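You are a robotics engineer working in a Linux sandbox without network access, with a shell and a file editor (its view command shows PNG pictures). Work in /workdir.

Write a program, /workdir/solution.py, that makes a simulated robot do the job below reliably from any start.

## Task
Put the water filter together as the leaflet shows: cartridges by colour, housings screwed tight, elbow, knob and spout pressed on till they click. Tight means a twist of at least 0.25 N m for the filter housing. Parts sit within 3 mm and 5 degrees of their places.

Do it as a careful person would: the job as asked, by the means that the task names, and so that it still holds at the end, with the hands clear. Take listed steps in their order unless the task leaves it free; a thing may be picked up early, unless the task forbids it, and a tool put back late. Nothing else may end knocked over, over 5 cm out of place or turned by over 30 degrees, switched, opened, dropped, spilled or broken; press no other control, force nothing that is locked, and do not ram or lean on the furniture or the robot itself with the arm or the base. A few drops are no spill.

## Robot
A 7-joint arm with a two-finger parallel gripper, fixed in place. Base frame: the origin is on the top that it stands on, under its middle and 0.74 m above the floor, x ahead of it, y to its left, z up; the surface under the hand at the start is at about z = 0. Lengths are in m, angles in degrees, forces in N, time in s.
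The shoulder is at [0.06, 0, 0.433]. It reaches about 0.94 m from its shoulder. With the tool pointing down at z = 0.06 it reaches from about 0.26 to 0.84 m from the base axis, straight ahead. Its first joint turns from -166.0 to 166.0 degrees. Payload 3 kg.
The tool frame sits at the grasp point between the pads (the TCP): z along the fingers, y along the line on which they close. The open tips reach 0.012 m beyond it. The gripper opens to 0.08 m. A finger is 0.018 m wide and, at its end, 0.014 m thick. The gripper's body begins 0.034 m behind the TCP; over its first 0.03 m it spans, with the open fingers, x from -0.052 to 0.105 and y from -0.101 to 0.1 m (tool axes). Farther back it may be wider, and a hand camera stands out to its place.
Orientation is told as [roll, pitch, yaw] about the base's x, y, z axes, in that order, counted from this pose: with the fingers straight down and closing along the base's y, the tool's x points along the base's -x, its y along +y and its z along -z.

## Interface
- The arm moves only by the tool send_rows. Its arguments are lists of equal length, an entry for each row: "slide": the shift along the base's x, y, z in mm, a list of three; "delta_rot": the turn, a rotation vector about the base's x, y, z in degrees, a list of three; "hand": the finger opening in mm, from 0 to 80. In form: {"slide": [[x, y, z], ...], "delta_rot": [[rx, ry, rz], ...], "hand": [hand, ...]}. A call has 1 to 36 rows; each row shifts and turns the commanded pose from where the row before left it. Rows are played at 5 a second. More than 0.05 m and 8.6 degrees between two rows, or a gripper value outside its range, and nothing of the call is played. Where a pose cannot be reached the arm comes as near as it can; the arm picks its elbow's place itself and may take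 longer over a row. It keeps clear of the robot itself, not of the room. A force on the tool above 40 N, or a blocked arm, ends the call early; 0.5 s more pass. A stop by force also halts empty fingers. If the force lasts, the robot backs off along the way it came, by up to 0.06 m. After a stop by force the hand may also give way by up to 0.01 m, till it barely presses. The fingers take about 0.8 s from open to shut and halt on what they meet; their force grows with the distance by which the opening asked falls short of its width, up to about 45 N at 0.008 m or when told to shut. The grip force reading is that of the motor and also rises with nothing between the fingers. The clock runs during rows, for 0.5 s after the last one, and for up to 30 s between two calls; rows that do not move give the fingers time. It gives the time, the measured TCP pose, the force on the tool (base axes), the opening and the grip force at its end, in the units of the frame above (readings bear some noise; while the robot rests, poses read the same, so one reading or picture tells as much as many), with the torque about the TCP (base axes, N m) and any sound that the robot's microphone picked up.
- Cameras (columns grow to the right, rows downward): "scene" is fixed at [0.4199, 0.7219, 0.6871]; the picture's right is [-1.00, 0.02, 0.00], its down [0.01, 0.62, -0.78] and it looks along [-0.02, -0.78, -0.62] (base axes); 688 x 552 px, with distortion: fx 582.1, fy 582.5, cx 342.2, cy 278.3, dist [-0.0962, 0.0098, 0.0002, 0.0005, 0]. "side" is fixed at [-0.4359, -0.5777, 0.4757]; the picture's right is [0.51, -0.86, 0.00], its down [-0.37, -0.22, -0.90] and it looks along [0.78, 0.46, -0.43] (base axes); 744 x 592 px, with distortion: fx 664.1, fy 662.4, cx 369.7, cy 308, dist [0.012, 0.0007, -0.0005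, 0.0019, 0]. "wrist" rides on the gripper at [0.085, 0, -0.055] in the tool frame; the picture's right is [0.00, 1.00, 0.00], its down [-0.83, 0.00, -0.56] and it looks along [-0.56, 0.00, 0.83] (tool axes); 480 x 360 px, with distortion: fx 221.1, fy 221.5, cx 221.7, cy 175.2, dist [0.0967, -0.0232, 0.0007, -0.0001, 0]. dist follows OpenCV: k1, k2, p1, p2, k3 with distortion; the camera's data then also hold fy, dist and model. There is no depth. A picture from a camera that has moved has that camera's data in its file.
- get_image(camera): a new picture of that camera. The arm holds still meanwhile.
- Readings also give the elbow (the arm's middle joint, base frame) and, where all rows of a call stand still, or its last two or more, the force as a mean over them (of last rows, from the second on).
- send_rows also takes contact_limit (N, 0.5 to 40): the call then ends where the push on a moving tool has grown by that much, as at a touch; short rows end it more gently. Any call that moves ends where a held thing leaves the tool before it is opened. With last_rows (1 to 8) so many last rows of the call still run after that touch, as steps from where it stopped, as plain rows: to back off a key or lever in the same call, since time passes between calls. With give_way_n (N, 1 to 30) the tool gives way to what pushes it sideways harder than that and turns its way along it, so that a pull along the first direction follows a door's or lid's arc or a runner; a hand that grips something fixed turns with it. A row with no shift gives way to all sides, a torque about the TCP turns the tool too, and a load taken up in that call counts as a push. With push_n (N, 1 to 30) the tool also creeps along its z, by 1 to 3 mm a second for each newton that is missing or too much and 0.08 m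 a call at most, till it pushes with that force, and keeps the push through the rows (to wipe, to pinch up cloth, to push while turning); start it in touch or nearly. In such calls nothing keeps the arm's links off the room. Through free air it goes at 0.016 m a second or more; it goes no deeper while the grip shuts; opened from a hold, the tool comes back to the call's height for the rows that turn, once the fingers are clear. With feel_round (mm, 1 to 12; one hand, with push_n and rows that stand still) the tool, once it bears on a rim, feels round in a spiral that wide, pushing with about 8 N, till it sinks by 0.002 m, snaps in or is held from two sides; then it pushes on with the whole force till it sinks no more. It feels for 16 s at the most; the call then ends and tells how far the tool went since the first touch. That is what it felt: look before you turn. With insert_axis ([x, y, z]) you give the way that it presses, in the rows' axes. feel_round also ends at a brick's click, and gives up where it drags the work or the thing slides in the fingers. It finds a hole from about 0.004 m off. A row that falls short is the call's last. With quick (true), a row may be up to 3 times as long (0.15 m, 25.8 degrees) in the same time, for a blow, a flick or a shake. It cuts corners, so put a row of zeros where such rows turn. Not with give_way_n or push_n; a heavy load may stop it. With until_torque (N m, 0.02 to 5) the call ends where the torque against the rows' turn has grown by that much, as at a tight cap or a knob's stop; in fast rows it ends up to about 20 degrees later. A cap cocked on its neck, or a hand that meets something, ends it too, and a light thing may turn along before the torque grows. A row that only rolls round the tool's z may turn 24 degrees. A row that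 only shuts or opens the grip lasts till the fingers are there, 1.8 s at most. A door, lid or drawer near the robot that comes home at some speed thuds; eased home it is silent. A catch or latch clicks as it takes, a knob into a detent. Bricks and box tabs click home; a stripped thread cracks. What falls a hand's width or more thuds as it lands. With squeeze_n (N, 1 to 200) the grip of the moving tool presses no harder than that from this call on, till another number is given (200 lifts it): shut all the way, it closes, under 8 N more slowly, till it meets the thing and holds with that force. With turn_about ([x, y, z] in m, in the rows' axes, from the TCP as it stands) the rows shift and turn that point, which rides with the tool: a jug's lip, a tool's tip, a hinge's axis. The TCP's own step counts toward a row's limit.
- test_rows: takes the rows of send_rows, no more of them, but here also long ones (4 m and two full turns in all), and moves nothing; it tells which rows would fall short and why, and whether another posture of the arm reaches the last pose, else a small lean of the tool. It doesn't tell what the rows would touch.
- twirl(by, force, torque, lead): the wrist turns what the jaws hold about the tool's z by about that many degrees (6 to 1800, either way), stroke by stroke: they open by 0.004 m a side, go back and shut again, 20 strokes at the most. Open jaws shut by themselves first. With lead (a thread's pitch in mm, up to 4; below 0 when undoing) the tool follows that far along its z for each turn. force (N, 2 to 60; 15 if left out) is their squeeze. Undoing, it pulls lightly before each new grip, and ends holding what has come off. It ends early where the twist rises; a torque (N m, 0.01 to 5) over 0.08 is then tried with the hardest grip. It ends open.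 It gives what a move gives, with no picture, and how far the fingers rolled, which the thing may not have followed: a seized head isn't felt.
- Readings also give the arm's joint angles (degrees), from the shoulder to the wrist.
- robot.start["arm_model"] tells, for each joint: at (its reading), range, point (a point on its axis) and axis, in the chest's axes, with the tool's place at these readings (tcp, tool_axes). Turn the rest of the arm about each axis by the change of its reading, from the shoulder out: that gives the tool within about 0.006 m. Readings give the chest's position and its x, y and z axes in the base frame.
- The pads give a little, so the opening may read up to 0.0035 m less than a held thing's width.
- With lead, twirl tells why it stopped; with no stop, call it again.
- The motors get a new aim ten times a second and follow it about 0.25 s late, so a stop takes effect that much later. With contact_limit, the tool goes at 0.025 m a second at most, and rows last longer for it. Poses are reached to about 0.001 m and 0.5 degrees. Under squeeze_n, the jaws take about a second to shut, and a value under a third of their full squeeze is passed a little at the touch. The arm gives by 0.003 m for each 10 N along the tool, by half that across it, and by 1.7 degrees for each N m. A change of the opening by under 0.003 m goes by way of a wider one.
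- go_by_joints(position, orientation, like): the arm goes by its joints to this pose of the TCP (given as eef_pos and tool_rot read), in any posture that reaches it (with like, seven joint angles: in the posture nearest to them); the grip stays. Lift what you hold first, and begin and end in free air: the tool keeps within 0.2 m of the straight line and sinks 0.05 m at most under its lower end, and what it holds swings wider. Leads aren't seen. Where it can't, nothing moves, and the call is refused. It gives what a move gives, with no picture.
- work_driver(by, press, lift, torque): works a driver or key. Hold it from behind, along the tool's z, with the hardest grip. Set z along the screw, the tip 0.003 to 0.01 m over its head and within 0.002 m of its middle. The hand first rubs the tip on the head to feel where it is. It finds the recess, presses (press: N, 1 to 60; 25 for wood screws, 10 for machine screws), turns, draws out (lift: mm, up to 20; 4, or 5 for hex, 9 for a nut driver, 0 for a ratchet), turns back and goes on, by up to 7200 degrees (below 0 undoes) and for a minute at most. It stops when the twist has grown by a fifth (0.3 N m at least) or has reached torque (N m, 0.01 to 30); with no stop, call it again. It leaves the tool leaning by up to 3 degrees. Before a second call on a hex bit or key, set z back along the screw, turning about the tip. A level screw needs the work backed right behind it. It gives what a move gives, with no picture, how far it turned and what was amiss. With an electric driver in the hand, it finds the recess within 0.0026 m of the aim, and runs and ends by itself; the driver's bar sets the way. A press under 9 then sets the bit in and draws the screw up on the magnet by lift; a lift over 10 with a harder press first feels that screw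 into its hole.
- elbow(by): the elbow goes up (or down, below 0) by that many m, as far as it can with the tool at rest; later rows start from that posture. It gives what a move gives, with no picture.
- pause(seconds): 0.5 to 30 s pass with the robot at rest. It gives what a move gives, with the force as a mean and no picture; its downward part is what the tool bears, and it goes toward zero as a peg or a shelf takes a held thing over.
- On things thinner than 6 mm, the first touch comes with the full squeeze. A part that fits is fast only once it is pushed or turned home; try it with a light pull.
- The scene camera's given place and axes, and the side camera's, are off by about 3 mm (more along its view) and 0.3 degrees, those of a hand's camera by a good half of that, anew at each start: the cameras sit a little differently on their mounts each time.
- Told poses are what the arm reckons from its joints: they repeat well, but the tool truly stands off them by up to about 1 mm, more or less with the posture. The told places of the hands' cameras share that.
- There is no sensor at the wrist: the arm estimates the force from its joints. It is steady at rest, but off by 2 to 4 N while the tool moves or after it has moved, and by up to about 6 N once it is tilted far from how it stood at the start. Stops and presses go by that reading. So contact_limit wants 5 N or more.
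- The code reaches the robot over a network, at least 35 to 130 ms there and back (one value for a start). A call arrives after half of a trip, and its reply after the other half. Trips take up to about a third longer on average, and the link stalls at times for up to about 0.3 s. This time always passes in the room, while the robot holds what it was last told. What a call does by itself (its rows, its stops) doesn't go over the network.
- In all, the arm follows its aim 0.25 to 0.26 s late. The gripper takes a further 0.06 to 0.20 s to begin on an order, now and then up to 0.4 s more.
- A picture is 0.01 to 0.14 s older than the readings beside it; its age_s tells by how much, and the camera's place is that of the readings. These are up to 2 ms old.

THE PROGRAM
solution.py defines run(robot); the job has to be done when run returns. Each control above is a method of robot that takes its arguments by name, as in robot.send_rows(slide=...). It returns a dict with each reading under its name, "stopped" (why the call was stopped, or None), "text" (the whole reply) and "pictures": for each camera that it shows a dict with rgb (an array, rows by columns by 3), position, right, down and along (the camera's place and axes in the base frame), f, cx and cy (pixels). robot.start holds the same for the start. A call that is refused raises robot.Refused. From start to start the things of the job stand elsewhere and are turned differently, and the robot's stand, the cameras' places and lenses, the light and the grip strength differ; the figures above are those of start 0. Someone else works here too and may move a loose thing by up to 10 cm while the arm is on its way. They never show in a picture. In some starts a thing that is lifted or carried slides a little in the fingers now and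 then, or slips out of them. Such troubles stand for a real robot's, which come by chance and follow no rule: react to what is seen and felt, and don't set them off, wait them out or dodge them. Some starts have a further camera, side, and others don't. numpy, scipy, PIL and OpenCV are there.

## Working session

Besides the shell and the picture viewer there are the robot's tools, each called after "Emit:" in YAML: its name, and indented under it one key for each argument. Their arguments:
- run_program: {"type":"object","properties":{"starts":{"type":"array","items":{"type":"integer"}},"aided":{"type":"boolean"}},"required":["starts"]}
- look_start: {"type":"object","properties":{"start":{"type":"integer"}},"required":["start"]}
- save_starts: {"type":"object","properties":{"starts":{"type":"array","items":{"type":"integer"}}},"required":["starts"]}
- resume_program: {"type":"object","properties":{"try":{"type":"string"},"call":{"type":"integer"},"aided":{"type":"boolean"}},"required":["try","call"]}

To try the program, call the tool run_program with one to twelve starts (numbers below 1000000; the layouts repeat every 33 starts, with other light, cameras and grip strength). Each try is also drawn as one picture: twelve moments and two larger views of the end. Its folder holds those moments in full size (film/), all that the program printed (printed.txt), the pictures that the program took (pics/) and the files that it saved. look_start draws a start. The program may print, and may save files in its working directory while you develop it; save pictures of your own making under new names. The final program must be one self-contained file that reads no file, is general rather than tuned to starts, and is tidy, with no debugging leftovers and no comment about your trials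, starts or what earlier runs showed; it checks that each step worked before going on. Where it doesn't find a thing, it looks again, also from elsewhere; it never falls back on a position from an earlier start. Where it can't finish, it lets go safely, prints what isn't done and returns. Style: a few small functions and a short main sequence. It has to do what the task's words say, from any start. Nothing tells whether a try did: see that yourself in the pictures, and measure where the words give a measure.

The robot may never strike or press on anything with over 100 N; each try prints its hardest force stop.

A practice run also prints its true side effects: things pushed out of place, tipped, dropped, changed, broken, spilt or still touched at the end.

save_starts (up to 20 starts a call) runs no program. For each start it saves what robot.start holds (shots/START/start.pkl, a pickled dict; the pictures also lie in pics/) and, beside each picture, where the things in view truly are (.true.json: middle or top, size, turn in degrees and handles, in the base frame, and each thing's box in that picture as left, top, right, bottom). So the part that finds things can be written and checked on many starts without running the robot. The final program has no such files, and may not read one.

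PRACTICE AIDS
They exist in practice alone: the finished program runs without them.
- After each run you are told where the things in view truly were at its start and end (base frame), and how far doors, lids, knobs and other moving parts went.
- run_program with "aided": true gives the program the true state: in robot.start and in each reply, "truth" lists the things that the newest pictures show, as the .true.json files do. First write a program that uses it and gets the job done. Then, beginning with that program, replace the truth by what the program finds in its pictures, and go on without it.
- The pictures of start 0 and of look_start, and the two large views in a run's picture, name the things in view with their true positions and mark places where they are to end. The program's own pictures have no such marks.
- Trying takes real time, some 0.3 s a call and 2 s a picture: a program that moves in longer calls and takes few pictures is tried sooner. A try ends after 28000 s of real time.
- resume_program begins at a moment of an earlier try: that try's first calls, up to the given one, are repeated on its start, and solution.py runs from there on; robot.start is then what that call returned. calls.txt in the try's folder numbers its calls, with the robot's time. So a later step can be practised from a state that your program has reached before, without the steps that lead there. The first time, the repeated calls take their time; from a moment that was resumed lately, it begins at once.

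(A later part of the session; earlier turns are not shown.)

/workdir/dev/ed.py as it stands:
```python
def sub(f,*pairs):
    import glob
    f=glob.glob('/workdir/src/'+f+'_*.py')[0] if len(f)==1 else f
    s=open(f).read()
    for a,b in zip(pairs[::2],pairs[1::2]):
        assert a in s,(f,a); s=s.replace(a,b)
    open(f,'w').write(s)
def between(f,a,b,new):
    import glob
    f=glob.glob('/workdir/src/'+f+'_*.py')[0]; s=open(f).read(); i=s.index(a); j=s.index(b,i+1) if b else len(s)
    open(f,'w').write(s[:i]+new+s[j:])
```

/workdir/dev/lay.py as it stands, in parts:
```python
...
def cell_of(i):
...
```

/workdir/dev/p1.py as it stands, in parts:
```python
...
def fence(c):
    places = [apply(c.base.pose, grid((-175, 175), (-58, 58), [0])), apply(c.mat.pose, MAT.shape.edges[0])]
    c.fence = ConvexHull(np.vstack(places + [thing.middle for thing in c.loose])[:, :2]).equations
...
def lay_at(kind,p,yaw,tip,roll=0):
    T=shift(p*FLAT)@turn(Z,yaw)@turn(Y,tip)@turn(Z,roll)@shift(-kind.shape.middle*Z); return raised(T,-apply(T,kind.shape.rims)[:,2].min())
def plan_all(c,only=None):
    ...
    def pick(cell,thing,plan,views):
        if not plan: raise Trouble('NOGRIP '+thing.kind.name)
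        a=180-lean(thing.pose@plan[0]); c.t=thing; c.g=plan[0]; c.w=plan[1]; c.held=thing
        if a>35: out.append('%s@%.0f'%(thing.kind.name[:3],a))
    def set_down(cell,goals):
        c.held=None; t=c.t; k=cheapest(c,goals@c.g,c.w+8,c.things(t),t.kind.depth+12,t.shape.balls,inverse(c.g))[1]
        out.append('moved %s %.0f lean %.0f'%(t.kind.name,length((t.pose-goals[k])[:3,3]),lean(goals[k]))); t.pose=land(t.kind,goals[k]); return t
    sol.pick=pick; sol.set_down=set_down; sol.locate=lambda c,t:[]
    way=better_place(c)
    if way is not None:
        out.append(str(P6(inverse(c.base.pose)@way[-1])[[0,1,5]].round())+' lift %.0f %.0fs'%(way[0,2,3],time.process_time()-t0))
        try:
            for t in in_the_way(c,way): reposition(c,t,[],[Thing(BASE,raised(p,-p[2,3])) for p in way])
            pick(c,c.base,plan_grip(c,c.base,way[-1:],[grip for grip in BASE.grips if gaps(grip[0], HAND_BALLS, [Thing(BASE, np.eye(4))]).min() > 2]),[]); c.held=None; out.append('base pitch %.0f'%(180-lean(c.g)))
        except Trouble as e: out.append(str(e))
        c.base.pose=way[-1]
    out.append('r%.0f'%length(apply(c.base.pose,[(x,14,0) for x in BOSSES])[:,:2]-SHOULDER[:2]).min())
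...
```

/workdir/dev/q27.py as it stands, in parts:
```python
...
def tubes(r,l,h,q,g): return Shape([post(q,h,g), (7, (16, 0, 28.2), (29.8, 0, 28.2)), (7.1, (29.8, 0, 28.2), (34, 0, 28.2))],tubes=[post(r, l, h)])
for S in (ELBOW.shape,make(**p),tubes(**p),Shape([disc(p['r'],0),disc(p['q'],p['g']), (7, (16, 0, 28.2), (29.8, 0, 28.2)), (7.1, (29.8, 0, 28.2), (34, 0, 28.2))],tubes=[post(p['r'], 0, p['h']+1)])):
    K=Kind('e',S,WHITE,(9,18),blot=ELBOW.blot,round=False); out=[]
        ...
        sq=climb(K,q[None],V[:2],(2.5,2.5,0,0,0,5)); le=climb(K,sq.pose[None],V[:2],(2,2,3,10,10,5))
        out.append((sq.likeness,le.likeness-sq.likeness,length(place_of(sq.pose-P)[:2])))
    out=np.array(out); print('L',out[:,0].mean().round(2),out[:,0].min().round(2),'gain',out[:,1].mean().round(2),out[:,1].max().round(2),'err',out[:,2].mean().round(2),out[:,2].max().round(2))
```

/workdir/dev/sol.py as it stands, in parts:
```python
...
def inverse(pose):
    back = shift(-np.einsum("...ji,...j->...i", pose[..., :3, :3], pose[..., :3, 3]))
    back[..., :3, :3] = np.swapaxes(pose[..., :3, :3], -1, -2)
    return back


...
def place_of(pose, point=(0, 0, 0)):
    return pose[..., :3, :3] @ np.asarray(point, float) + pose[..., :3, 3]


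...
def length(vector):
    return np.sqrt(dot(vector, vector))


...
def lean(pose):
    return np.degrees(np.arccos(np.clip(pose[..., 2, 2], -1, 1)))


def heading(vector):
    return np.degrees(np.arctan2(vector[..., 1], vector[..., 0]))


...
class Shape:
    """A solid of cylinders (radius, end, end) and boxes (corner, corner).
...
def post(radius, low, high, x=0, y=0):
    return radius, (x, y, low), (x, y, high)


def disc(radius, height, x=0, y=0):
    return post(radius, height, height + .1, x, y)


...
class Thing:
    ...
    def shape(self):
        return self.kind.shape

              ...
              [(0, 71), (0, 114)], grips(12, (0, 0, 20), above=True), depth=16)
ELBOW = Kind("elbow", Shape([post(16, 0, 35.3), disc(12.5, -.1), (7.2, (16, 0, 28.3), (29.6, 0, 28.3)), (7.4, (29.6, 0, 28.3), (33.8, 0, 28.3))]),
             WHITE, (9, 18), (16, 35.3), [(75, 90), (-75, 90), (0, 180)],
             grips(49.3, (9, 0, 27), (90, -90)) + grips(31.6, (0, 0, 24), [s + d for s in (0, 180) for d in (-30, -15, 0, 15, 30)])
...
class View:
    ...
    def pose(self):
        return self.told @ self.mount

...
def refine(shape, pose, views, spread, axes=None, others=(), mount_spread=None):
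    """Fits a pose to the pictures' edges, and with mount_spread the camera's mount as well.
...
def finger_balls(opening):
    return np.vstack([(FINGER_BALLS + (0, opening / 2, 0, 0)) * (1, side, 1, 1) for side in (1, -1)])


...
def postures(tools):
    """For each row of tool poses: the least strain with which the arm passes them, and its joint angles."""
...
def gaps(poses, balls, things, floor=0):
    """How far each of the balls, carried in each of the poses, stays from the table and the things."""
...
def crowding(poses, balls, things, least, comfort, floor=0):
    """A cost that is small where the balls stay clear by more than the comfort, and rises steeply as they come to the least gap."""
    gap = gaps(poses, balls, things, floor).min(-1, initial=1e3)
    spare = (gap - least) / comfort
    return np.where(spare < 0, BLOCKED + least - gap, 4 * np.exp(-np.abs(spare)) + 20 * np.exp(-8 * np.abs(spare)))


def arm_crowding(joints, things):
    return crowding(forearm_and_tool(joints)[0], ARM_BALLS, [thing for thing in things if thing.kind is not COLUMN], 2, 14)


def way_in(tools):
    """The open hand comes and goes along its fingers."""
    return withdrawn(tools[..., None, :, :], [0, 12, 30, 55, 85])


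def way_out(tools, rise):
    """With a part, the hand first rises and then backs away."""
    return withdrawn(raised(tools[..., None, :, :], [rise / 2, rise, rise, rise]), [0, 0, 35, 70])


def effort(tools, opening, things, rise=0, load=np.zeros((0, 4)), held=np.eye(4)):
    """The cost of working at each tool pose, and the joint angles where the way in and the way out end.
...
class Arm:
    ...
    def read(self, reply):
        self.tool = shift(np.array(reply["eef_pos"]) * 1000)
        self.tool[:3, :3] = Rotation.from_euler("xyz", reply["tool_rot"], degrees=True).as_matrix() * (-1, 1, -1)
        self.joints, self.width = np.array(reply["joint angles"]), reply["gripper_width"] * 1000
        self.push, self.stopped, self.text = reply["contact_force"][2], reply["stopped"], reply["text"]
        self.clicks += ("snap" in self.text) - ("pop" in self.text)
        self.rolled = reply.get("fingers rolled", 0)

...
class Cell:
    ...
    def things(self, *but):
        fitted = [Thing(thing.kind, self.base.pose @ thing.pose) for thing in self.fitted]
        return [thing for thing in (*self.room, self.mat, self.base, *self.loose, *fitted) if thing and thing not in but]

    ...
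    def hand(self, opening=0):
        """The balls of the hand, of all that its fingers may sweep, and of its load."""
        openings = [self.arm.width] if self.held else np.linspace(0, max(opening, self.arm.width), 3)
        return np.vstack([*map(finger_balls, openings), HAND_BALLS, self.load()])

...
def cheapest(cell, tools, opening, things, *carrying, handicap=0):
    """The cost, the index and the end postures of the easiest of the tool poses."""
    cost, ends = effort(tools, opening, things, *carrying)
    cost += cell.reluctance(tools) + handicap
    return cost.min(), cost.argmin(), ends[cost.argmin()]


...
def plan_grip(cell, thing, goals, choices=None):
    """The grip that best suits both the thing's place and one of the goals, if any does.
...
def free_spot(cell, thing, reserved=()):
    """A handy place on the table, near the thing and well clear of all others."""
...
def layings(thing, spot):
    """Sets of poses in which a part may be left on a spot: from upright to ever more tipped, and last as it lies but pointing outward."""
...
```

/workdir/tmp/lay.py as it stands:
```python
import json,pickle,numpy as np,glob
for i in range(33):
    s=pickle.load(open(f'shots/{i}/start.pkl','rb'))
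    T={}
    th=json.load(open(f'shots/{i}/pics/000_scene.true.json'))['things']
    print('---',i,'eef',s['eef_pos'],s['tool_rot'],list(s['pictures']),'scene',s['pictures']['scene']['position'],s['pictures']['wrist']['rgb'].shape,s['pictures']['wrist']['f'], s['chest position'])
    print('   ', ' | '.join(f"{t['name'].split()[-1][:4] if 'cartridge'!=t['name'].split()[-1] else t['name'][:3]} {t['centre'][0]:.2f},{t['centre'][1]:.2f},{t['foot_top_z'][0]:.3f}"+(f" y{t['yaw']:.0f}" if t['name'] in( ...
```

```bash
cd /workdir/dev; python3 - <<'E'
s=open('q27.py').read()
a=s.index('for S in'); b=s.index('    K=Kind')
s=s[:a]+'''spig=[(7, (16, 0, 28.2), (29.8, 0, 28.2)), (7.1, (29.8, 0, 28.2), (34, 0, 28.2))]
for S in (Shape([post(16,0,33),*spig]),Shape([post(16,0,33),disc(14.2,35.6),*spig]),Shape([post(16,0,33),disc(13.6,35.8),*spig]),Shape([disc(16,0),disc(14.2,35.6),*spig],tubes=[post(16,0,33)]),
   Shape([disc(14.2,35.6),*spig],tubes=[post(16,0,33)]),Shape([disc(14.2,35.6),disc(16,33),*spig],tubes=[post(16,0,33)]),Shape([disc(14.2,35.6),disc(16,33),spig[1]],tubes=[post(16,0,33),spig[0]])):
'''+s[b:]
s=s.replace("out.append((sq.likeness,le.likeness-sq.likeness,length(place_of(sq.pose-P)[:2])))","R=refine(S,sq.pose,V,(1.5,1.5,.3,.3,.3,1)); t=[t for t in V[0].truth if 'elbow' in t['name']][0]; e=place_of(R,(9,0,18))-np.array(t['centre'])*1000; out.append((sq.likeness,le.likeness-sq.likeness,length(e[:2]),lean(R)))").replace("out[:,2].max().round(2))","out[:,2].max().round(2),'lean',out[:,3].mean().round(2),out[:,3].max().round(2))")
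open('q27.py','w').write(s)
E
python3 q27.py
```

```text
{'r': 16.1, 'l': -0.0, 'h': 32.9, 'q': 16.1, 'g': 32.9} res 0.29 8796
L 0.58 0.42 gain 0.02 0.1 err 0.77 1.74 lean 0.07 0.18
L 0.58 0.41 gain 0.02 0.09 err 0.78 1.73 lean 0.09 0.21
L 0.59 0.42 gain 0.01 0.09 err 0.77 1.74 lean 0.08 0.18
L 0.53 0.39 gain 0.02 0.07 err 0.93 2.03 lean 0.12 0.25
L 0.54 0.41 gain 0.02 0.1 err 0.97 2.18 lean 0.1 0.29
L 0.59 0.43 gain 0.01 0.1 err 0.79 1.74 lean 0.08 0.28
L 0.64 0.45 gain 0.01 0.11 err 0.79 1.72 lean 0.08 0.2
```

```bash
cd /workdir/dev; python3 - <<'E'
from ed import *
sub('b','''Shape([post(16, 0, 35.3), disc(12.5, -.1), (7.2, (16, 0, 28.3), (29.6, 0, 28.3)), (7.4, (29.6, 0, 28.3), (33.8, 0, 28.3))]),
             WHITE, (9, 18), (16, 35.3),''','''Shape([post(16, 0, 33), disc(14.2, 35.6), disc(12.4, -.1), (7.1, (29.8, 0, 28.2), (34, 0, 28.2))],
                             tubes=[(7, (16, 0, 28.2), (29.8, 0, 28.2))]),
             WHITE, (9, 18), (15, 34.5),''')
E
(for t in 135 180; do echo stopper $t; K=stopper TIP=$t python3 p1.py 1 4 6 | cut -c1-330; done) > /tmp/o1.txt 2>&1 &
sleep 3; (for t in 90 180; do echo knob/elbow $t; K="knob elbow" TIP=$t python3 p1.py 1 4 6 24 25| cut -c1-330; done;  K="screen" TIP=114 python3 p1.py 1 4 6) > /tmp/o2.txt 2>&1; wait; cat /tmp/o1.txt /tmp/o2.txt
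```

```text
Still running in the background as job /tmp/bash_jobs.1000/2e715d6ecfa6 (pid 11819).
```

```bash
cat /tmp/o1.txt /tmp/o2.txt; kill -- -$(cat /tmp/bash_jobs.1000/2e715d6ecfa6/pid)
```

```text
stopper 135
knob/elbow 90
1 r363 | elb@40 (2s)
4 r454 | moved elbow 389 lean 15 (20s)
6 r404 | elb@40 | moved elbow 652 lean 90 | moved elbow 24 lean 15 (26s)
24 r357 | elb@40 | moved elbow 568 lean 90 | moved elbow 23 lean 15 (30s)
25 r394 | NOGRIP elbow (12s)
knob/elbow 180
1 r363 | moved elbow 69 lean 105 | moved elbow 22 lean 15 (95s)
4 r454 | moved elbow 417 lean 120 | moved elbow 31 lean 30 (104s)
6 r404 | elb@40 | moved elbow 692 lean 180 | moved elbow 19 lean 105 | moved elbow 23 lean 15 (128s)
24 r357 | elb@40 | moved elbow 570 lean 180 | moved elbow 19 lean 105 | moved elbow 23 lean 15 (125s)
25 r394 | NOGRIP elbow (18s)
```

```bash
cd /workdir/dev; python3 - <<'E'
from ed import *
between('e','def effort','def heights_over','''def effort(tools, opening, things, rise=0, load=np.zeros((0, 4)), held=np.eye(4)):
    """The cost of working at each tool pose, and the joint angles where the way in and the way out end.

    The load is the balls of a part, and held its pose in the hand.
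    """
    cost, ends = np.full(len(tools), 1. * BLOCKED), np.zeros((len(tools), 2, 7))
    free = np.flatnonzero(gaps(tools, np.vstack([finger_balls(opening), HAND_BALLS]), []).min(-1) > .3)
    if len(free):
        come, leave = way_in(tools[free]), way_out(tools[free], rise)
        cost[free] = (crowding(come, finger_balls(opening), things, .3, 2).max(1)
                      + crowding(np.concatenate([come, leave], 1), HAND_BALLS, things, .5, 11).max(1)
                      + crowding(leave[:, 2:] @ np.broadcast_to(held, tools.shape)[free, None], load, things, 2, 5).max(1))
        free = free[cost[free] < BLOCKED]
    if len(free):
        come, leave = way_in(tools[free]), way_out(tools[free], rise)
        strain, joints = postures(np.stack([come[:, -1], leave[:, -1], tools[free]], 1))
        cost[free] += strain + arm_crowding(np.nan_to_num(joints), things).max(1) + ((180 - lean(tools[free])) / 45) ** 2
        ends[free] = joints[:, :2]
    return cost, ends


''')
E
cat > q28.py <<'E'
from p1 import *
import cProfile,pstats
c=cell_of(4); fence(c); t=[t for t in c.loose if t.kind is STOPPER][0]; t.pose=lay_at(STOPPER,t.middle,40,135)
pr=cProfile.Profile(); pr.enable()
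for goals in layings(t,free_spot(c,t)):
    t0=time.process_time(); plan=plan_grip(c,t,goals); print(lean(goals[0]).round(),len(goals),bool(plan),'%.1fs'%(time.process_time()-t0),flush=True)
    if plan: print(180-lean(t.pose@plan[0]),plan[1]); break
pr.disable(); pstats.Stats(pr).sort_stats('cumtime').print_stats(9)
E
timeout 100 python3 q28.py | cut -c1-140
```

```text
0.0 36 False 0.4s
15.0 432 False 0.4s
30.0 432 False 0.4s
45.0 432 False 0.3s
60.0 432 True 0.5s
24.99999999999997 31.6
         1796351 function calls in 1.948 seconds

   Ordered by: cumulative time
   List reduced from 147 to 9 due to restriction <9>

   ncalls  tottime  percall  cumtime  percall filename:lineno(function)
        5    0.007    0.001    1.924    0.385 /workdir/dev/sol.py:1172(plan_grip)
      607    0.002    0.000    1.901    0.003 /workdir/dev/sol.py:1128(cheapest)
      607    0.012    0.000    1.896    0.003 /workdir/dev/sol.py:747(effort)
     1299    0.180    0.000    1.596    0.001 /workdir/dev/sol.py:715(gaps)
      692    0.010    0.000    1.568    0.002 /workdir/dev/sol.py:726(crowding)
    13675    0.404    0.000    1.024    0.000 /workdir/dev/sol.py:156(distance)
      165    0.001    0.000    0.345    0.002 /workdir/dev/sol.py:733(arm_crowding)
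    69077    0.064    0.000    0.334    0.000 /workdir/dev/sol.py:66(length)
    71987    0.288    0.000    0.288    0.000 {method 'reduce' of 'numpy.ufunc' objects}
```

```bash
cd /workdir/dev; export OMP_NUM_THREADS=1 OPENBLAS_NUM_THREADS=1; sed -i 's/^    way=better_place(c)/    way=better_place(c) if "TIP" not in os.environ else None/' p1.py
(for t in 135 180; do echo stopper $t; K=stopper TIP=$t timeout 50 python3 p1.py 1 4 24 | cut -c1-330; done) > /tmp/o1.txt 2>&1 &
sleep 3; (K="screen" TIP=114 timeout 40 python3 p1.py 1 4 6 24;  K="cartridge white cartridge" TIP=90 timeout 40 python3 p1.py 1 4 6 24) > /tmp/o2.txt 2>&1; wait; cat /tmp/o1.txt /tmp/o2.txt; cat lay.py | head -30
```

```text
stopper 135
1 r363 | moved stopper 210 lean 75 | moved stopper 84 lean 60 | moved stopper 132 lean 60 (7s)
4 r454 | sto@45 | moved stopper 93 lean 60 | moved stopper 82 lean 60 | moved stopper 119 lean 90 (8s)
24 r357 | moved stopper 196 lean 90 | sto@45 | moved stopper 560 lean 60 | moved stopper 530 lean 135 | moved stopper 21 lean 60 (10s)
stopper 180
1 r363 | moved stopper 209 lean 105 | moved stopper 10 lean 60 | moved stopper 76 lean 105 | moved stopper 6 lean 75 | moved stopper 133 lean 105 | moved stopper 6 lean 75 (20s)
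4 r454 | moved stopper 87 lean 105 | moved stopper 10 lean 60 | sto@45 | moved stopper 74 lean 105 | moved stopper 8 lean 75 | sto@45 | moved stopper 120 lean 105 | moved stopper 8 lean 75 (25s)
1 r363 | scr@40 | moved screen 310 lean 114 | moved screen 17 lean 114 | moved screen 5 lean 114 | moved screen 9 lean 114 | moved screen 5 lean 114 | moved screen 5 lean 114 | the screen can't be turned the right way up (5s)
4 r454 | moved screen 413 lean 114 | moved screen 3 lean 114 | moved screen 3 lean 114 | moved screen 3 lean 114 | moved screen 3 lean 114 | moved screen 3 lean 114 | the screen can't be turned the right way up (5s)
6 r404 | moved screen 683 lean 114 | moved screen 5 lean 114 | moved screen 5 lean 114 | moved screen 5 lean 114 | moved screen 5 lean 114 | moved screen 5 lean 114 | the screen can't be turned the right way up (5s)
24 r357 | NOGRIP screen (0s)
1 r363 | moved white cartridge 56 lean 90 | moved white cartridge 3 lean 90 | moved white cartridge 3 lean 90 | moved white cartridge 3 lean 90 | moved white cartridge 3 lean 90 | moved white cartridge 3 lean 90 | the white cartridge can't be turned the right way up (3s)
4 r454 | moved white cartridge 303 lean 90 (1s)
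6 r404 | moved white cartridge 56 lean 90 (1s)
24 r357 | moved white cartridge 319 lean 90 | moved white cartridge 3 lean 90 | moved white cartridge 3 lean 90 | moved white cartridge 3 lean 90 | moved white cartridge 3 lean 90 | moved white cartridge 3 lean 90 | the white cartridge can't be turned the right way up (4s)
from vd import *
def pose_of(t,zoff=None):
    return shift(np.array(t['centre'])*1000*(1,1,0))@turn(Z,t['yaw'])
def layout(i):
    T=truth(i); g=lambda n:[t for t in T if n in t['name']]
    seals=np.array([t['centre'] for t in g('seal')])*1000; sp=g('spout')
    yaw=g('seal')[0]['yaw']
    if len(seals)<3: return None
    mid=seals.mean(0)*(1,1,0)
    mats=[shift(mid)@turn(Z,yaw+a) for a in (0,180,90,-90)]
    P=np.array((sp or g('screen'))[0]['centre'])*1000
    mat=min(mats,key=lambda m:length((place_of(m,(91,105,0))-P)[:2])+10*np.abs(apply(inverse(m),seals)[:,0]).max())
    return mat,T
if __name__=='__main__':
    D={}
    for i in range(33):
        r=layout(i)
        if not r: print(i,'no'); continue
        mat,T=r
        for t in T: D.setdefault(t['name'].split()[-1],[]).append(np.r_[apply(inverse(mat),[np.array(t['centre'])*1000])[0,:2],(t['yaw']-heading(mat[:3,0])+180)%360-180])
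        D.setdefault('robot',[]).append(np.r_[place_of(inverse(mat))[:2],-heading(mat[:3,0])])
    for k,v in D.items(): print(k,len(v),np.min(v,0).round(),np.max(v,0).round())
    for run in ['017_start1']+['018_start%d'%s for s in (0,3,9,14,20,26)]:
        c=state(run); print(run,[P6(inverse(c.mat.pose)@t.pose)[[0,1,5]].round() for t in c.room[2:]+[c.base]])
def cell_of(i):
    mat,T=layout(i); c=Cell.__new__(Cell); c.balked=[]; c.fitted=[]; c.held=c.focus=None; c.loose=[]
    c.mat=Thing(MAT,mat); c.arm=type('A',(),dict(width=80))()
    for t in T:
        n=t['name']; p=np.array(t['centre'])*1000; foot=t['foot_top_z'][0]*1000
        if 'base' in n: c.base=Thing(BASE,pose_of(t)); continue
```

```bash
cd /workdir/dev; export OMP_NUM_THREADS=1; cat > q28.py <<'E'
from p1 import *
for L in (1,24):
    c=cell_of(L); fence(c); t=[t for t in c.loose if t.kind is CARTRIDGES[0]][0]; spot=free_spot(c,t); print(place_of(spot),t.middle)
    for d in (0,90,180):
        t.pose=lay_at(t.kind,place_of(spot),heading(place_of(spot)-SHOULDER)+d,90); goals=next(layings(t,spot)); things=c.things(t); out=[]
        for poses,width,h in t.kind.grips:
            cost,k,_=cheapest(c,t.pose@poses,width+11,things,12,t.shape.balls,inverse(poses))
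            if cost<100: out.append('%.0f:%.0f/%.0f'%(180-lean(poses[k]),cost,cheapest(c,goals@poses[k],width+8,things,28,t.shape.balls,inverse(poses[k]))[0]))
        print(d,out)
E
timeout 100 python3 q28.py | cut -c1-240
```

```text
[ 640. -100.    0.] [608. -33.  48.]
0 []
90 []
180 ['70:3/100', '65:3/9', '60:14/6']
[240. 300.   0.] [351. 544.  48.]
0 []
90 []
180 []
```

```bash
cd /workdir; wc -l src/*; ls dev | head -80; cat src/a_geometry.py src/b_parts.py
```

```text
  199 src/a_geometry.py
  127 src/b_parts.py
  143 src/c_vision.py
  189 src/d_finding.py
  138 src/e_reach.py
   74 src/f_arm.py
  109 src/g_cell.py
  140 src/h_survey.py
  221 src/i_handling.py
  295 src/j_job.py
 1635 total
__pycache__
aid.py
aid2.py
b_survey.py
d1.py
e1.py
e2.py
ed.py
g1.py
g2.py
g3.py
g4.py
g5.py
g6.py
g7.py
g8.py
held.pkl
kin.py
kin2.py
l1.py
lay.py
lib.py
m1.pkl
m1.py
m2.py
m3.py
m4.py
meas.py
mk.py
mon.sh
mot.py
mounts.pkl
mv.py
p1.py
p2.py
prof.py
q1.py
q10.py
q11.py
q12.py
q13.py
q14.py
q15.py
q16.py
q17.py
q18.py
q19.py
q2.py
q20.py
q21.py
q22.py
q23.py
q24.py
q25.py
q26.py
q27.py
q28.py
q3.py
q4.py
q5.py
q6.py
q7.py
q8.py
q9.py
rec.py
sheet.py
show.py
sol.py
spouts.pkl
sum.sh
t.py
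t1.py
t2.py
t3.py
tl.py
v1.py
vd.py
vv.py
x1.py
x2.py
"""Puts the water filter together in the order of its leaflet.

Lengths are in mm and angles in degrees. A pose is a 4 x 4 matrix; most helpers
take whole stacks of them, so that many candidates are judged at once.
"""
from contextlib import suppress
from dataclasses import dataclass, field
from itertools import chain, product

import cv2
import numpy as np
from scipy import ndimage
from scipy.spatial import ConvexHull
from scipy.spatial.transform import Rotation

X, Y, Z = np.eye(3)
FLAT = X + Y
POINT = np.zeros((1, 4))    # a ball (x, y, z, radius) of no size


class Trouble(Exception):
    """A step did not go as it should."""


# ---------------------------------------------------------------- geometry

def shift(vector):
    pose = np.zeros(np.shape(vector)[:-1] + (4, 4)) + np.eye(4)
    pose[..., :3, 3] = vector
    return pose


def turn(axis, angle):
    angle = np.radians(angle)[..., None, None]
    cross = np.zeros((4, 4))
    cross[:3, :3] = np.cross(np.eye(3), axis)
    return np.eye(4) + np.sin(angle) * cross + (1 - np.cos(angle)) * (cross @ cross)


def twist(step):
    """The pose for a shift and a rotation vector, six numbers in all."""
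    step = np.asarray(step, float)
    pose = shift(step[..., :3])
    pose[..., :3, :3] = Rotation.from_rotvec(step[..., 3:], degrees=True).as_matrix()
    return pose


def inverse(pose):
    back = shift(-np.einsum("...ji,...j->...i", pose[..., :3, :3], pose[..., :3, 3]))
    back[..., :3, :3] = np.swapaxes(pose[..., :3, :3], -1, -2)
    return back


def apply(pose, points):
    return np.asarray(points, float) @ np.swapaxes(pose[..., :3, :3], -1, -2) + pose[..., None, :3, 3]


def place_of(pose, point=(0, 0, 0)):
    return pose[..., :3, :3] @ np.asarray(point, float) + pose[..., :3, 3]


def dot(first, second):
    return np.einsum("...i,...i->...", first, second)


def length(vector):
    return np.sqrt(dot(vector, vector))


def unit(vector):
    return vector / (length(vector)[..., None] + 1e-9)


def raised(pose, height):
    return shift(np.multiply.outer(height, Z)) @ pose


def withdrawn(tool, way):
    return tool @ shift(np.multiply.outer(way, -Z))


def lean(pose):
    return np.degrees(np.arccos(np.clip(pose[..., 2, 2], -1, 1)))


def heading(vector):
    return np.degrees(np.arctan2(vector[..., 1], vector[..., 0]))


def difference(first, second):
    """The shift and the rotation vector that lead from one pose to another."""
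    rotation = Rotation.from_matrix(second[:3, :3] @ first[:3, :3].T)
    return np.r_[place_of(second) - place_of(first), rotation.as_rotvec(degrees=True)]


def grid(*axes):
    return np.stack(np.meshgrid(*axes, indexing="ij"), -1).reshape(-1, len(axes)).astype(float)


def span(reach, step):
    return np.arange(-reach, reach + step / 2, step)


def circle(radius, angles):
    return radius * turn(Z, angles)[..., :3, 0]


DOWN = turn(Y, 180)


class Shape:
    """A solid of cylinders (radius, end, end) and boxes (corner, corner).

    Tubes are cylinders whose rims don't show, glass hides nothing, and lines
    only show.
    """

    def __init__(self, cylinders=(), tubes=(), glass=(), lines=(), boxes=()):
        solids = [*cylinders, *tubes, *glass]
        self.radius = np.array([r for r, _, _ in solids], float)
        self.start = np.array([a for _, a, _ in solids], float).reshape(-1, 3)
        along = np.array([b for _, _, b in solids], float).reshape(-1, 3) - self.start
        self.axis, self.size = unit(along), length(along)
        self.opaque = (np.arange(len(solids)) < len(solids) - len(glass)) & (self.size > 1)
        self.boxes = np.array(boxes, float).reshape(-1, 2, 3)
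        corners = np.vstack([self.start, self.start + along, *self.boxes])
        self.middle = (corners.min(0) + corners.max(0)) / 2
        self.bound = length(corners - self.middle).max() + self.radius.max(initial=0)
        edges = [e for solid in [*solids, *lines] for e in self._sides(*solid)]
        edges += [e for cylinder in cylinders for e in self._rims(*cylinder)]
        self.edges = [np.array(column, float) for column in zip(*edges)]
        self.balls = np.array([(*(start + axis * along), radius)
                               for start, axis, size, radius in zip(self.start, self.axis, self.size, self.radius)
                               for along in np.arange(min(radius, size) / 2, size, max(radius, 8)) if size > 1]).reshape(-1, 4)
        self.balls[:, 2] = self.balls[:, 2:].max(1)

    @property
    def rims(self):
        return np.vstack([self.start, *(self.outline(1e4 * eye)[0] for eye in (X, Y))])

    @staticmethod
    def _sides(radius, start, end):
        along = np.subtract(end, start)
        count = min(round(length(along) / 3.5), 14)
        return [(start + along * (k + .5) / count, unit(along), side)
                for k in range(count) for side in {radius, -radius}]

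    @staticmethod
    def _rims(radius, start, end):
        axis = unit(np.subtract(end, start))
        frame = Rotation.align_vectors([axis], [Z])[0].as_matrix()
        spokes = circle(1, np.linspace(0, 360, 12 + int(radius), endpoint=False)) @ frame.T
        ends = (start, end) if length(np.subtract(end, start)) > 1 else (end,)
        return [(centre + radius * spoke, np.cross(axis, spoke), 0) for centre in ends for spoke in spokes]

    def distance(self, points):
        """How far the points are outside the solid; below 0 inside."""
        axial = points @ self.axis.T - (self.start * self.axis).sum(1)
        square = length(points)[..., None] ** 2 - 2 * points @ self.start.T + length(self.start) ** 2
        rounds = np.stack([np.sqrt(np.abs(square - axial ** 2)) - self.radius,
                           np.abs(axial - self.size / 2) - self.size / 2], -1)
        blocks = np.maximum(self.boxes[:, 0] - points[..., None, :], points[..., None, :] - self.boxes[:, 1])
        return np.minimum(*[(length(np.maximum(over, 0)) + np.minimum(over.max(-1), 0)).min(-1, initial=1e3)
                            for over in (rounds, blocks)])

    def hides(self, points, eye):
        """Whether something opaque stands between each point and the eye."""
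        hidden = np.zeros(points.shape[:-1], bool)
        sight = eye - points
        for low, high in self.boxes[(self.boxes[:, 1] - self.boxes[:, 0]).min(1) > 10]:
            ends = [np.moveaxis((corner - points) / (sight + 1e-9), -1, 0).copy() for corner in (low + 2, high - 2)]
            hidden |= np.minimum(*ends).max(0, initial=0) < np.maximum(*ends).min(0, initial=1)
        for k in np.flatnonzero(self.opaque):
            offset, axis = points - self.start[k], self.axis[k]
            axial, climb = offset @ axis, sight @ axis + 1e-9
            ends = (.4 - axial) / climb, (self.size[k] - .4 - axial) / climb
            first, last = np.maximum(np.minimum(*ends), 0), np.minimum(np.maximum(*ends), 1)
            offset, drift = offset - axial[..., None] * axis, sight - climb[..., None] * axis
            nearest = np.clip(-dot(offset, drift) / (dot(drift, drift) + 1e-9), first, last)
            hidden |= (first < last) & (length(offset + nearest[..., None] * drift) < self.radius[k] - .4)
        return hidden

    def outline(self, eye, every=1):
        """Points of the edges as seen from the eye, their tangents, and which of them show."""
        centres, tangents, radii = (column[::every] for column in self.edges)
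        points = centres + radii[:, None] * unit(np.cross(tangents, eye - centres))
        return points, tangents, ~self.hides(points, eye)


def post(radius, low, high, x=0, y=0):
    return radius, (x, y, low), (x, y, high)


def disc(radius, height, x=0, y=0):
    return post(radius, height, height + .1, x, y)


def bent(radius, points):
    return [(radius, a, b) for a, b in zip(points, points[1:])]


# ------------------------------------------------------------------- parts

# Colours as logarithms of red, green and blue, counted from the table's.
WHITE, BLACK = (.1, .1, .1), (-1.15, -1.15, -1.1)
BLUE, YELLOW, ORANGE = (-1.07, -.72, -.2), (-.1, -.27, -1.22), (.1, -.25, -.65)
SPINS, PITCHES, ALL_ROUND = np.arange(0, 360, 10), span(70, 5), np.arange(0, 360, 5)
BOSSES = (-86, 0, 86)
SEAL_RADIUS = 26.25
UPRIGHT = 0, 0


@dataclass(eq=False)
class Kind:
    """What is known of a sort of thing. Its frame stands on its foot."""
    name: str
    shape: Shape
    colour: tuple = None
    patch: tuple = (0, 0)       # radius and height of a circle inside its colour
    ring: tuple = None          # radius and height of the rim it is spotted by
    tumbles: tuple = ()         # (roll, tip) of the ways it may lie on its side
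    grips: list = field(default_factory=list)
    blot: tuple = None          # colour, radius and place of a spot that stands out more than its body
    halo: Shape = None          # a shell round a shiny thing, where there should be no edges
    floors: tuple = (0, 8)      # heights that it may rest on, the usual one first
    round: bool = True
    count: int = 1
    depth: float = 0            # how far it slides into its seat
    drop: float = 0             # how far above its seat it is let go
    slack: float = 8            # how much wider the fingers open to let go
    clicks: bool = False

    @property
    def tall(self):
        return self.shape.middle[2] > 40


@dataclass(eq=False)
class Thing:
    kind: Kind
    pose: np.ndarray
    likeness: float = 0

    @property
    def shape(self):
        return self.kind.shape

    @property
    def middle(self):
        return place_of(self.pose, self.shape.middle)


def grips(width, point, spins=None, pitches=PITCHES, aside=0, above=False, handicap=0, back=3):
    """Sets of tool poses that hold a part alike, each with the width that it reads and its handicap.

    The pads' middle is at the point, or with above their lowest corner.
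    """
    found = []
    for spin, pitch in product([SPINS] if spins is None else np.reshape(spins, (-1, 1)), pitches):
        rise = above * 9.3 * (np.cos(np.radians(pitch)) + abs(np.sin(np.radians(pitch))))
        found.append((shift(point) @ turn(Z, spin) @ shift((0, aside, rise)) @ withdrawn(turn(Y, 180 + pitch), back), width, handicap))
    return found


def cartridge(name, colour):
    return Kind(name + " cartridge", Shape([post(20, 0, 96), disc(6.8, 96), disc(6.8, -.1)]), colour, (14, 88), (20, 96),
                [(0, 90)], grips(39.5, (0, 0, 78)), depth=16)


BASE = Kind("base", Shape(
    [solid for x in BOSSES for solid in (post(22.7, 32, 47.2, x, 14), post(6.3, 47.2, 62.6, x, 14), disc(6.2, 32, x - 30.6, -38))]
    + [post(12, 32, 53.5, -150, 12), disc(6.5, 53.5, -150, 12), post(12, 32, 53.2, 150, 20), disc(6.5, 53.2, 150, 20),
       post(12.9, 32, 36, 150, -34), post(3.8, 36, 47.4, 150, -34)], boxes=[((-175, -58, 0), (175, 58, 33))]),
    ring=(22.7, 47.2), round=False,
    grips=[grip for spin in range(0, 360, 15)
           for grip in grips(45.6, (0, 14, 34.7), spin, span(40, 10), above=True, handicap=15 * abs(np.sin(np.radians(spin))))])
MAT = Kind("mat", Shape(
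    [solid for x, y, top in ((72.4, -90, 20.4), (72.4, 0, 20.4), (72.4, 90, 20.4), (128.4, -90, 27))
     for solid in (post(10.2, 8, top, x, y), disc(6.6, top, x, y))] + [post(10.2, 8, 32, 128.1, 105.2)],
    lines=bent(0, [(-41.3, -134.6, 8), (158.3, -134.6, 8), (158.3, 134.6, 8), (-41.3, 134.6, 8), (-41.3, -134.6, 8)]),
    boxes=[((-41.3, -134.6, 0), (158.3, 134.6, 8))]
    + [((-33, y + rail - 7.5, 8), (33, y + rail + 7.5, 16)) for y in (-90, 0, 90) for rail in (-21, 21)]), round=False)
SEAL = Kind("seal", Shape(glass=bent(2.25, circle(SEAL_RADIUS, np.arange(0, 361, 15)) + 2.25 * Z)), BLACK, (SEAL_RADIUS, 2),
            (28.5, 2.25), floors=(16, 8, 0), count=3, drop=19.5, slack=4.5,
            grips=[grip for side in (1, -1) for low, handicap in ((-3, 0), (.5, 25))
                   for grip in grips(4.6, (0, 0, low), None, span(55, 5), side * SEAL_RADIUS, above=True, handicap=handicap)])
CARTRIDGES = cartridge("white", WHITE), cartridge("black", BLACK), cartridge("orange", ORANGE)
STOPPER = Kind("stopper", Shape([post(6.4, .3, 10.4), post(15.9, 10.4, 12.9), post(6.8, 12.9, 23.4)]), BLUE, (9, 13), None, [(0, 45)],
               grips(13.4, (0, 0, 14.5), above=True) + grips(31.6, (0, 0, 11.5), None, ALL_ROUND, handicap=30, back=7), count=3, depth=10)
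HOUSING = Kind("housing", Shape([disc(28.7, 20), disc(23.3, 20), disc(24.7, 127)], tubes=[post(29, 0, 20)], glass=[post(25.7, 20, 127)]),
               WHITE, (27, 20), (23.3, 20), [(0, 91.5)], grips(51.6, (0, 0, 110)), count=3, depth=116)
SCREEN = Kind("screen", Shape([post(10.6, 16.6, 19.4), post(6.4, 19.4, 28.2), disc(2.8, 28.2)], tubes=[post(5.1, 0, 16.6)]), YELLOW, (4, 21), None,
              [(0, 71), (0, 114)], grips(12, (0, 0, 20), above=True), depth=16)
ELBOW = Kind("elbow", Shape([post(16, 0, 33), disc(14.2, 35.6), disc(12.4, -.1), (7.1, (29.8, 0, 28.2), (34, 0, 28.2))],
                             tubes=[(7, (16, 0, 28.2), (29.8, 0, 28.2))]),
             WHITE, (9, 18), (15, 34.5), [(75, 90), (-75, 90), (0, 180)],
             grips(49.3, (9, 0, 27), (90, -90)) + grips(31.6, (0, 0, 24), [s + d for s in (0, 180) for d in (-30, -15, 0, 15, 30)])
             + [grip for spin, side in ((105, 1), (-105, 1), (75, -1), (-75, -1))
                for grip in grips(31.6, (0, 0, 11), spin, side * np.arange(50, 91, 5), handicap=30)]
             + grips(49.3, (9, 0, 22), (90, -90), ALL_ROUND[15:-14], handicap=30, back=6),
             blot=(BLUE, 1, (32, 0, 28)), round=False, depth=21, clicks=True)
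KNOB = Kind("knob", Shape([post(13.4, 0, 19.8), disc(4.4, -.1)]), BLUE, (7, 11), None, [(0, 90), (0, 180)],
            grips(27, (0, 0, 4), above=True) + grips(27, (0, 0, 10), None, ALL_ROUND, handicap=15, back=7), depth=12, clicks=True)
ARCH = [(37 - 37 * np.cos(angle), 0, 132.5 + 37 * np.sin(angle)) for angle in np.linspace(0, np.pi, 13)]
SPOUT = Kind("spout", Shape([post(9.3, 19, 42)], tubes=[post(5, 0, 19), *bent(4.7, [(0, 0, 42), *ARCH, (74, 0, 122)])]),
             halo=Shape(glass=bent(7.7, [(0, 0, 50), *ARCH, (74, 0, 122)])),
             grips=grips(9.3, (1, 0, 142), 0, span(50, 5)) + grips(9.3, (1, 0, 142), 180, span(50, 5), handicap=8),
             round=False, depth=18, clicks=True)
LEAFLET = Kind("leaflet", Shape(lines=bent(0, [(0, -210, 200), (0, -210, 0), (0, 210, 0), (0, 210, 200)]),
                                boxes=[((0, -212, -20), (130, 212, 302))]))
WALL = Kind("wall", Shape(lines=bent(0, [(x, 0, 0) for x in span(600, 200)]), boxes=[((-2000, 0, -50), (2000, 300, 2000))]))
STAND = Kind("stand", Shape([post(110, 0, 70), post(35, 100, 1200, -160, 170)], boxes=[((-210, -133, 62), (159, 228, 109))]))
COLUMN = Kind("robot", Shape([post(92, 100, 300, 60), post(145, 300, 520, 60)], boxes=[((-95, -95, 100), (60, 95, 240))]))
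PARTS = SPOUT, SEAL, *CARTRIDGES[::-1], HOUSING, STOPPER, KNOB, SCREEN, ELBOW

# The leaflet's steps, each with the pose of its part on the base.
STEPS = [*((SEAL, shift((x, 14, 32))) for x in BOSSES),
         *((kind, shift((x, 14, 48))) for kind, x in zip(CARTRIDGES, BOSSES)),
         *((STOPPER, shift((x, 14, 133.5))) for x in BOSSES),
         *((HOUSING, shift((x, 14, 44))) for x in BOSSES),
         (SCREEN, shift((-150, 12, 37.5))),
         (ELBOW, shift((-150, 12, 45)) @ turn(Z, 90)),
         (KNOB, shift((150, -34, 35.5))),
         (SPOUT, shift((150, 20, 36)) @ turn(Z, -90))]
SPOUT_HOLDER = 128.1, 105.2, 13.5
STOPPER_TURNED = shift(23.7 * Z) @ turn(X, 180)
```

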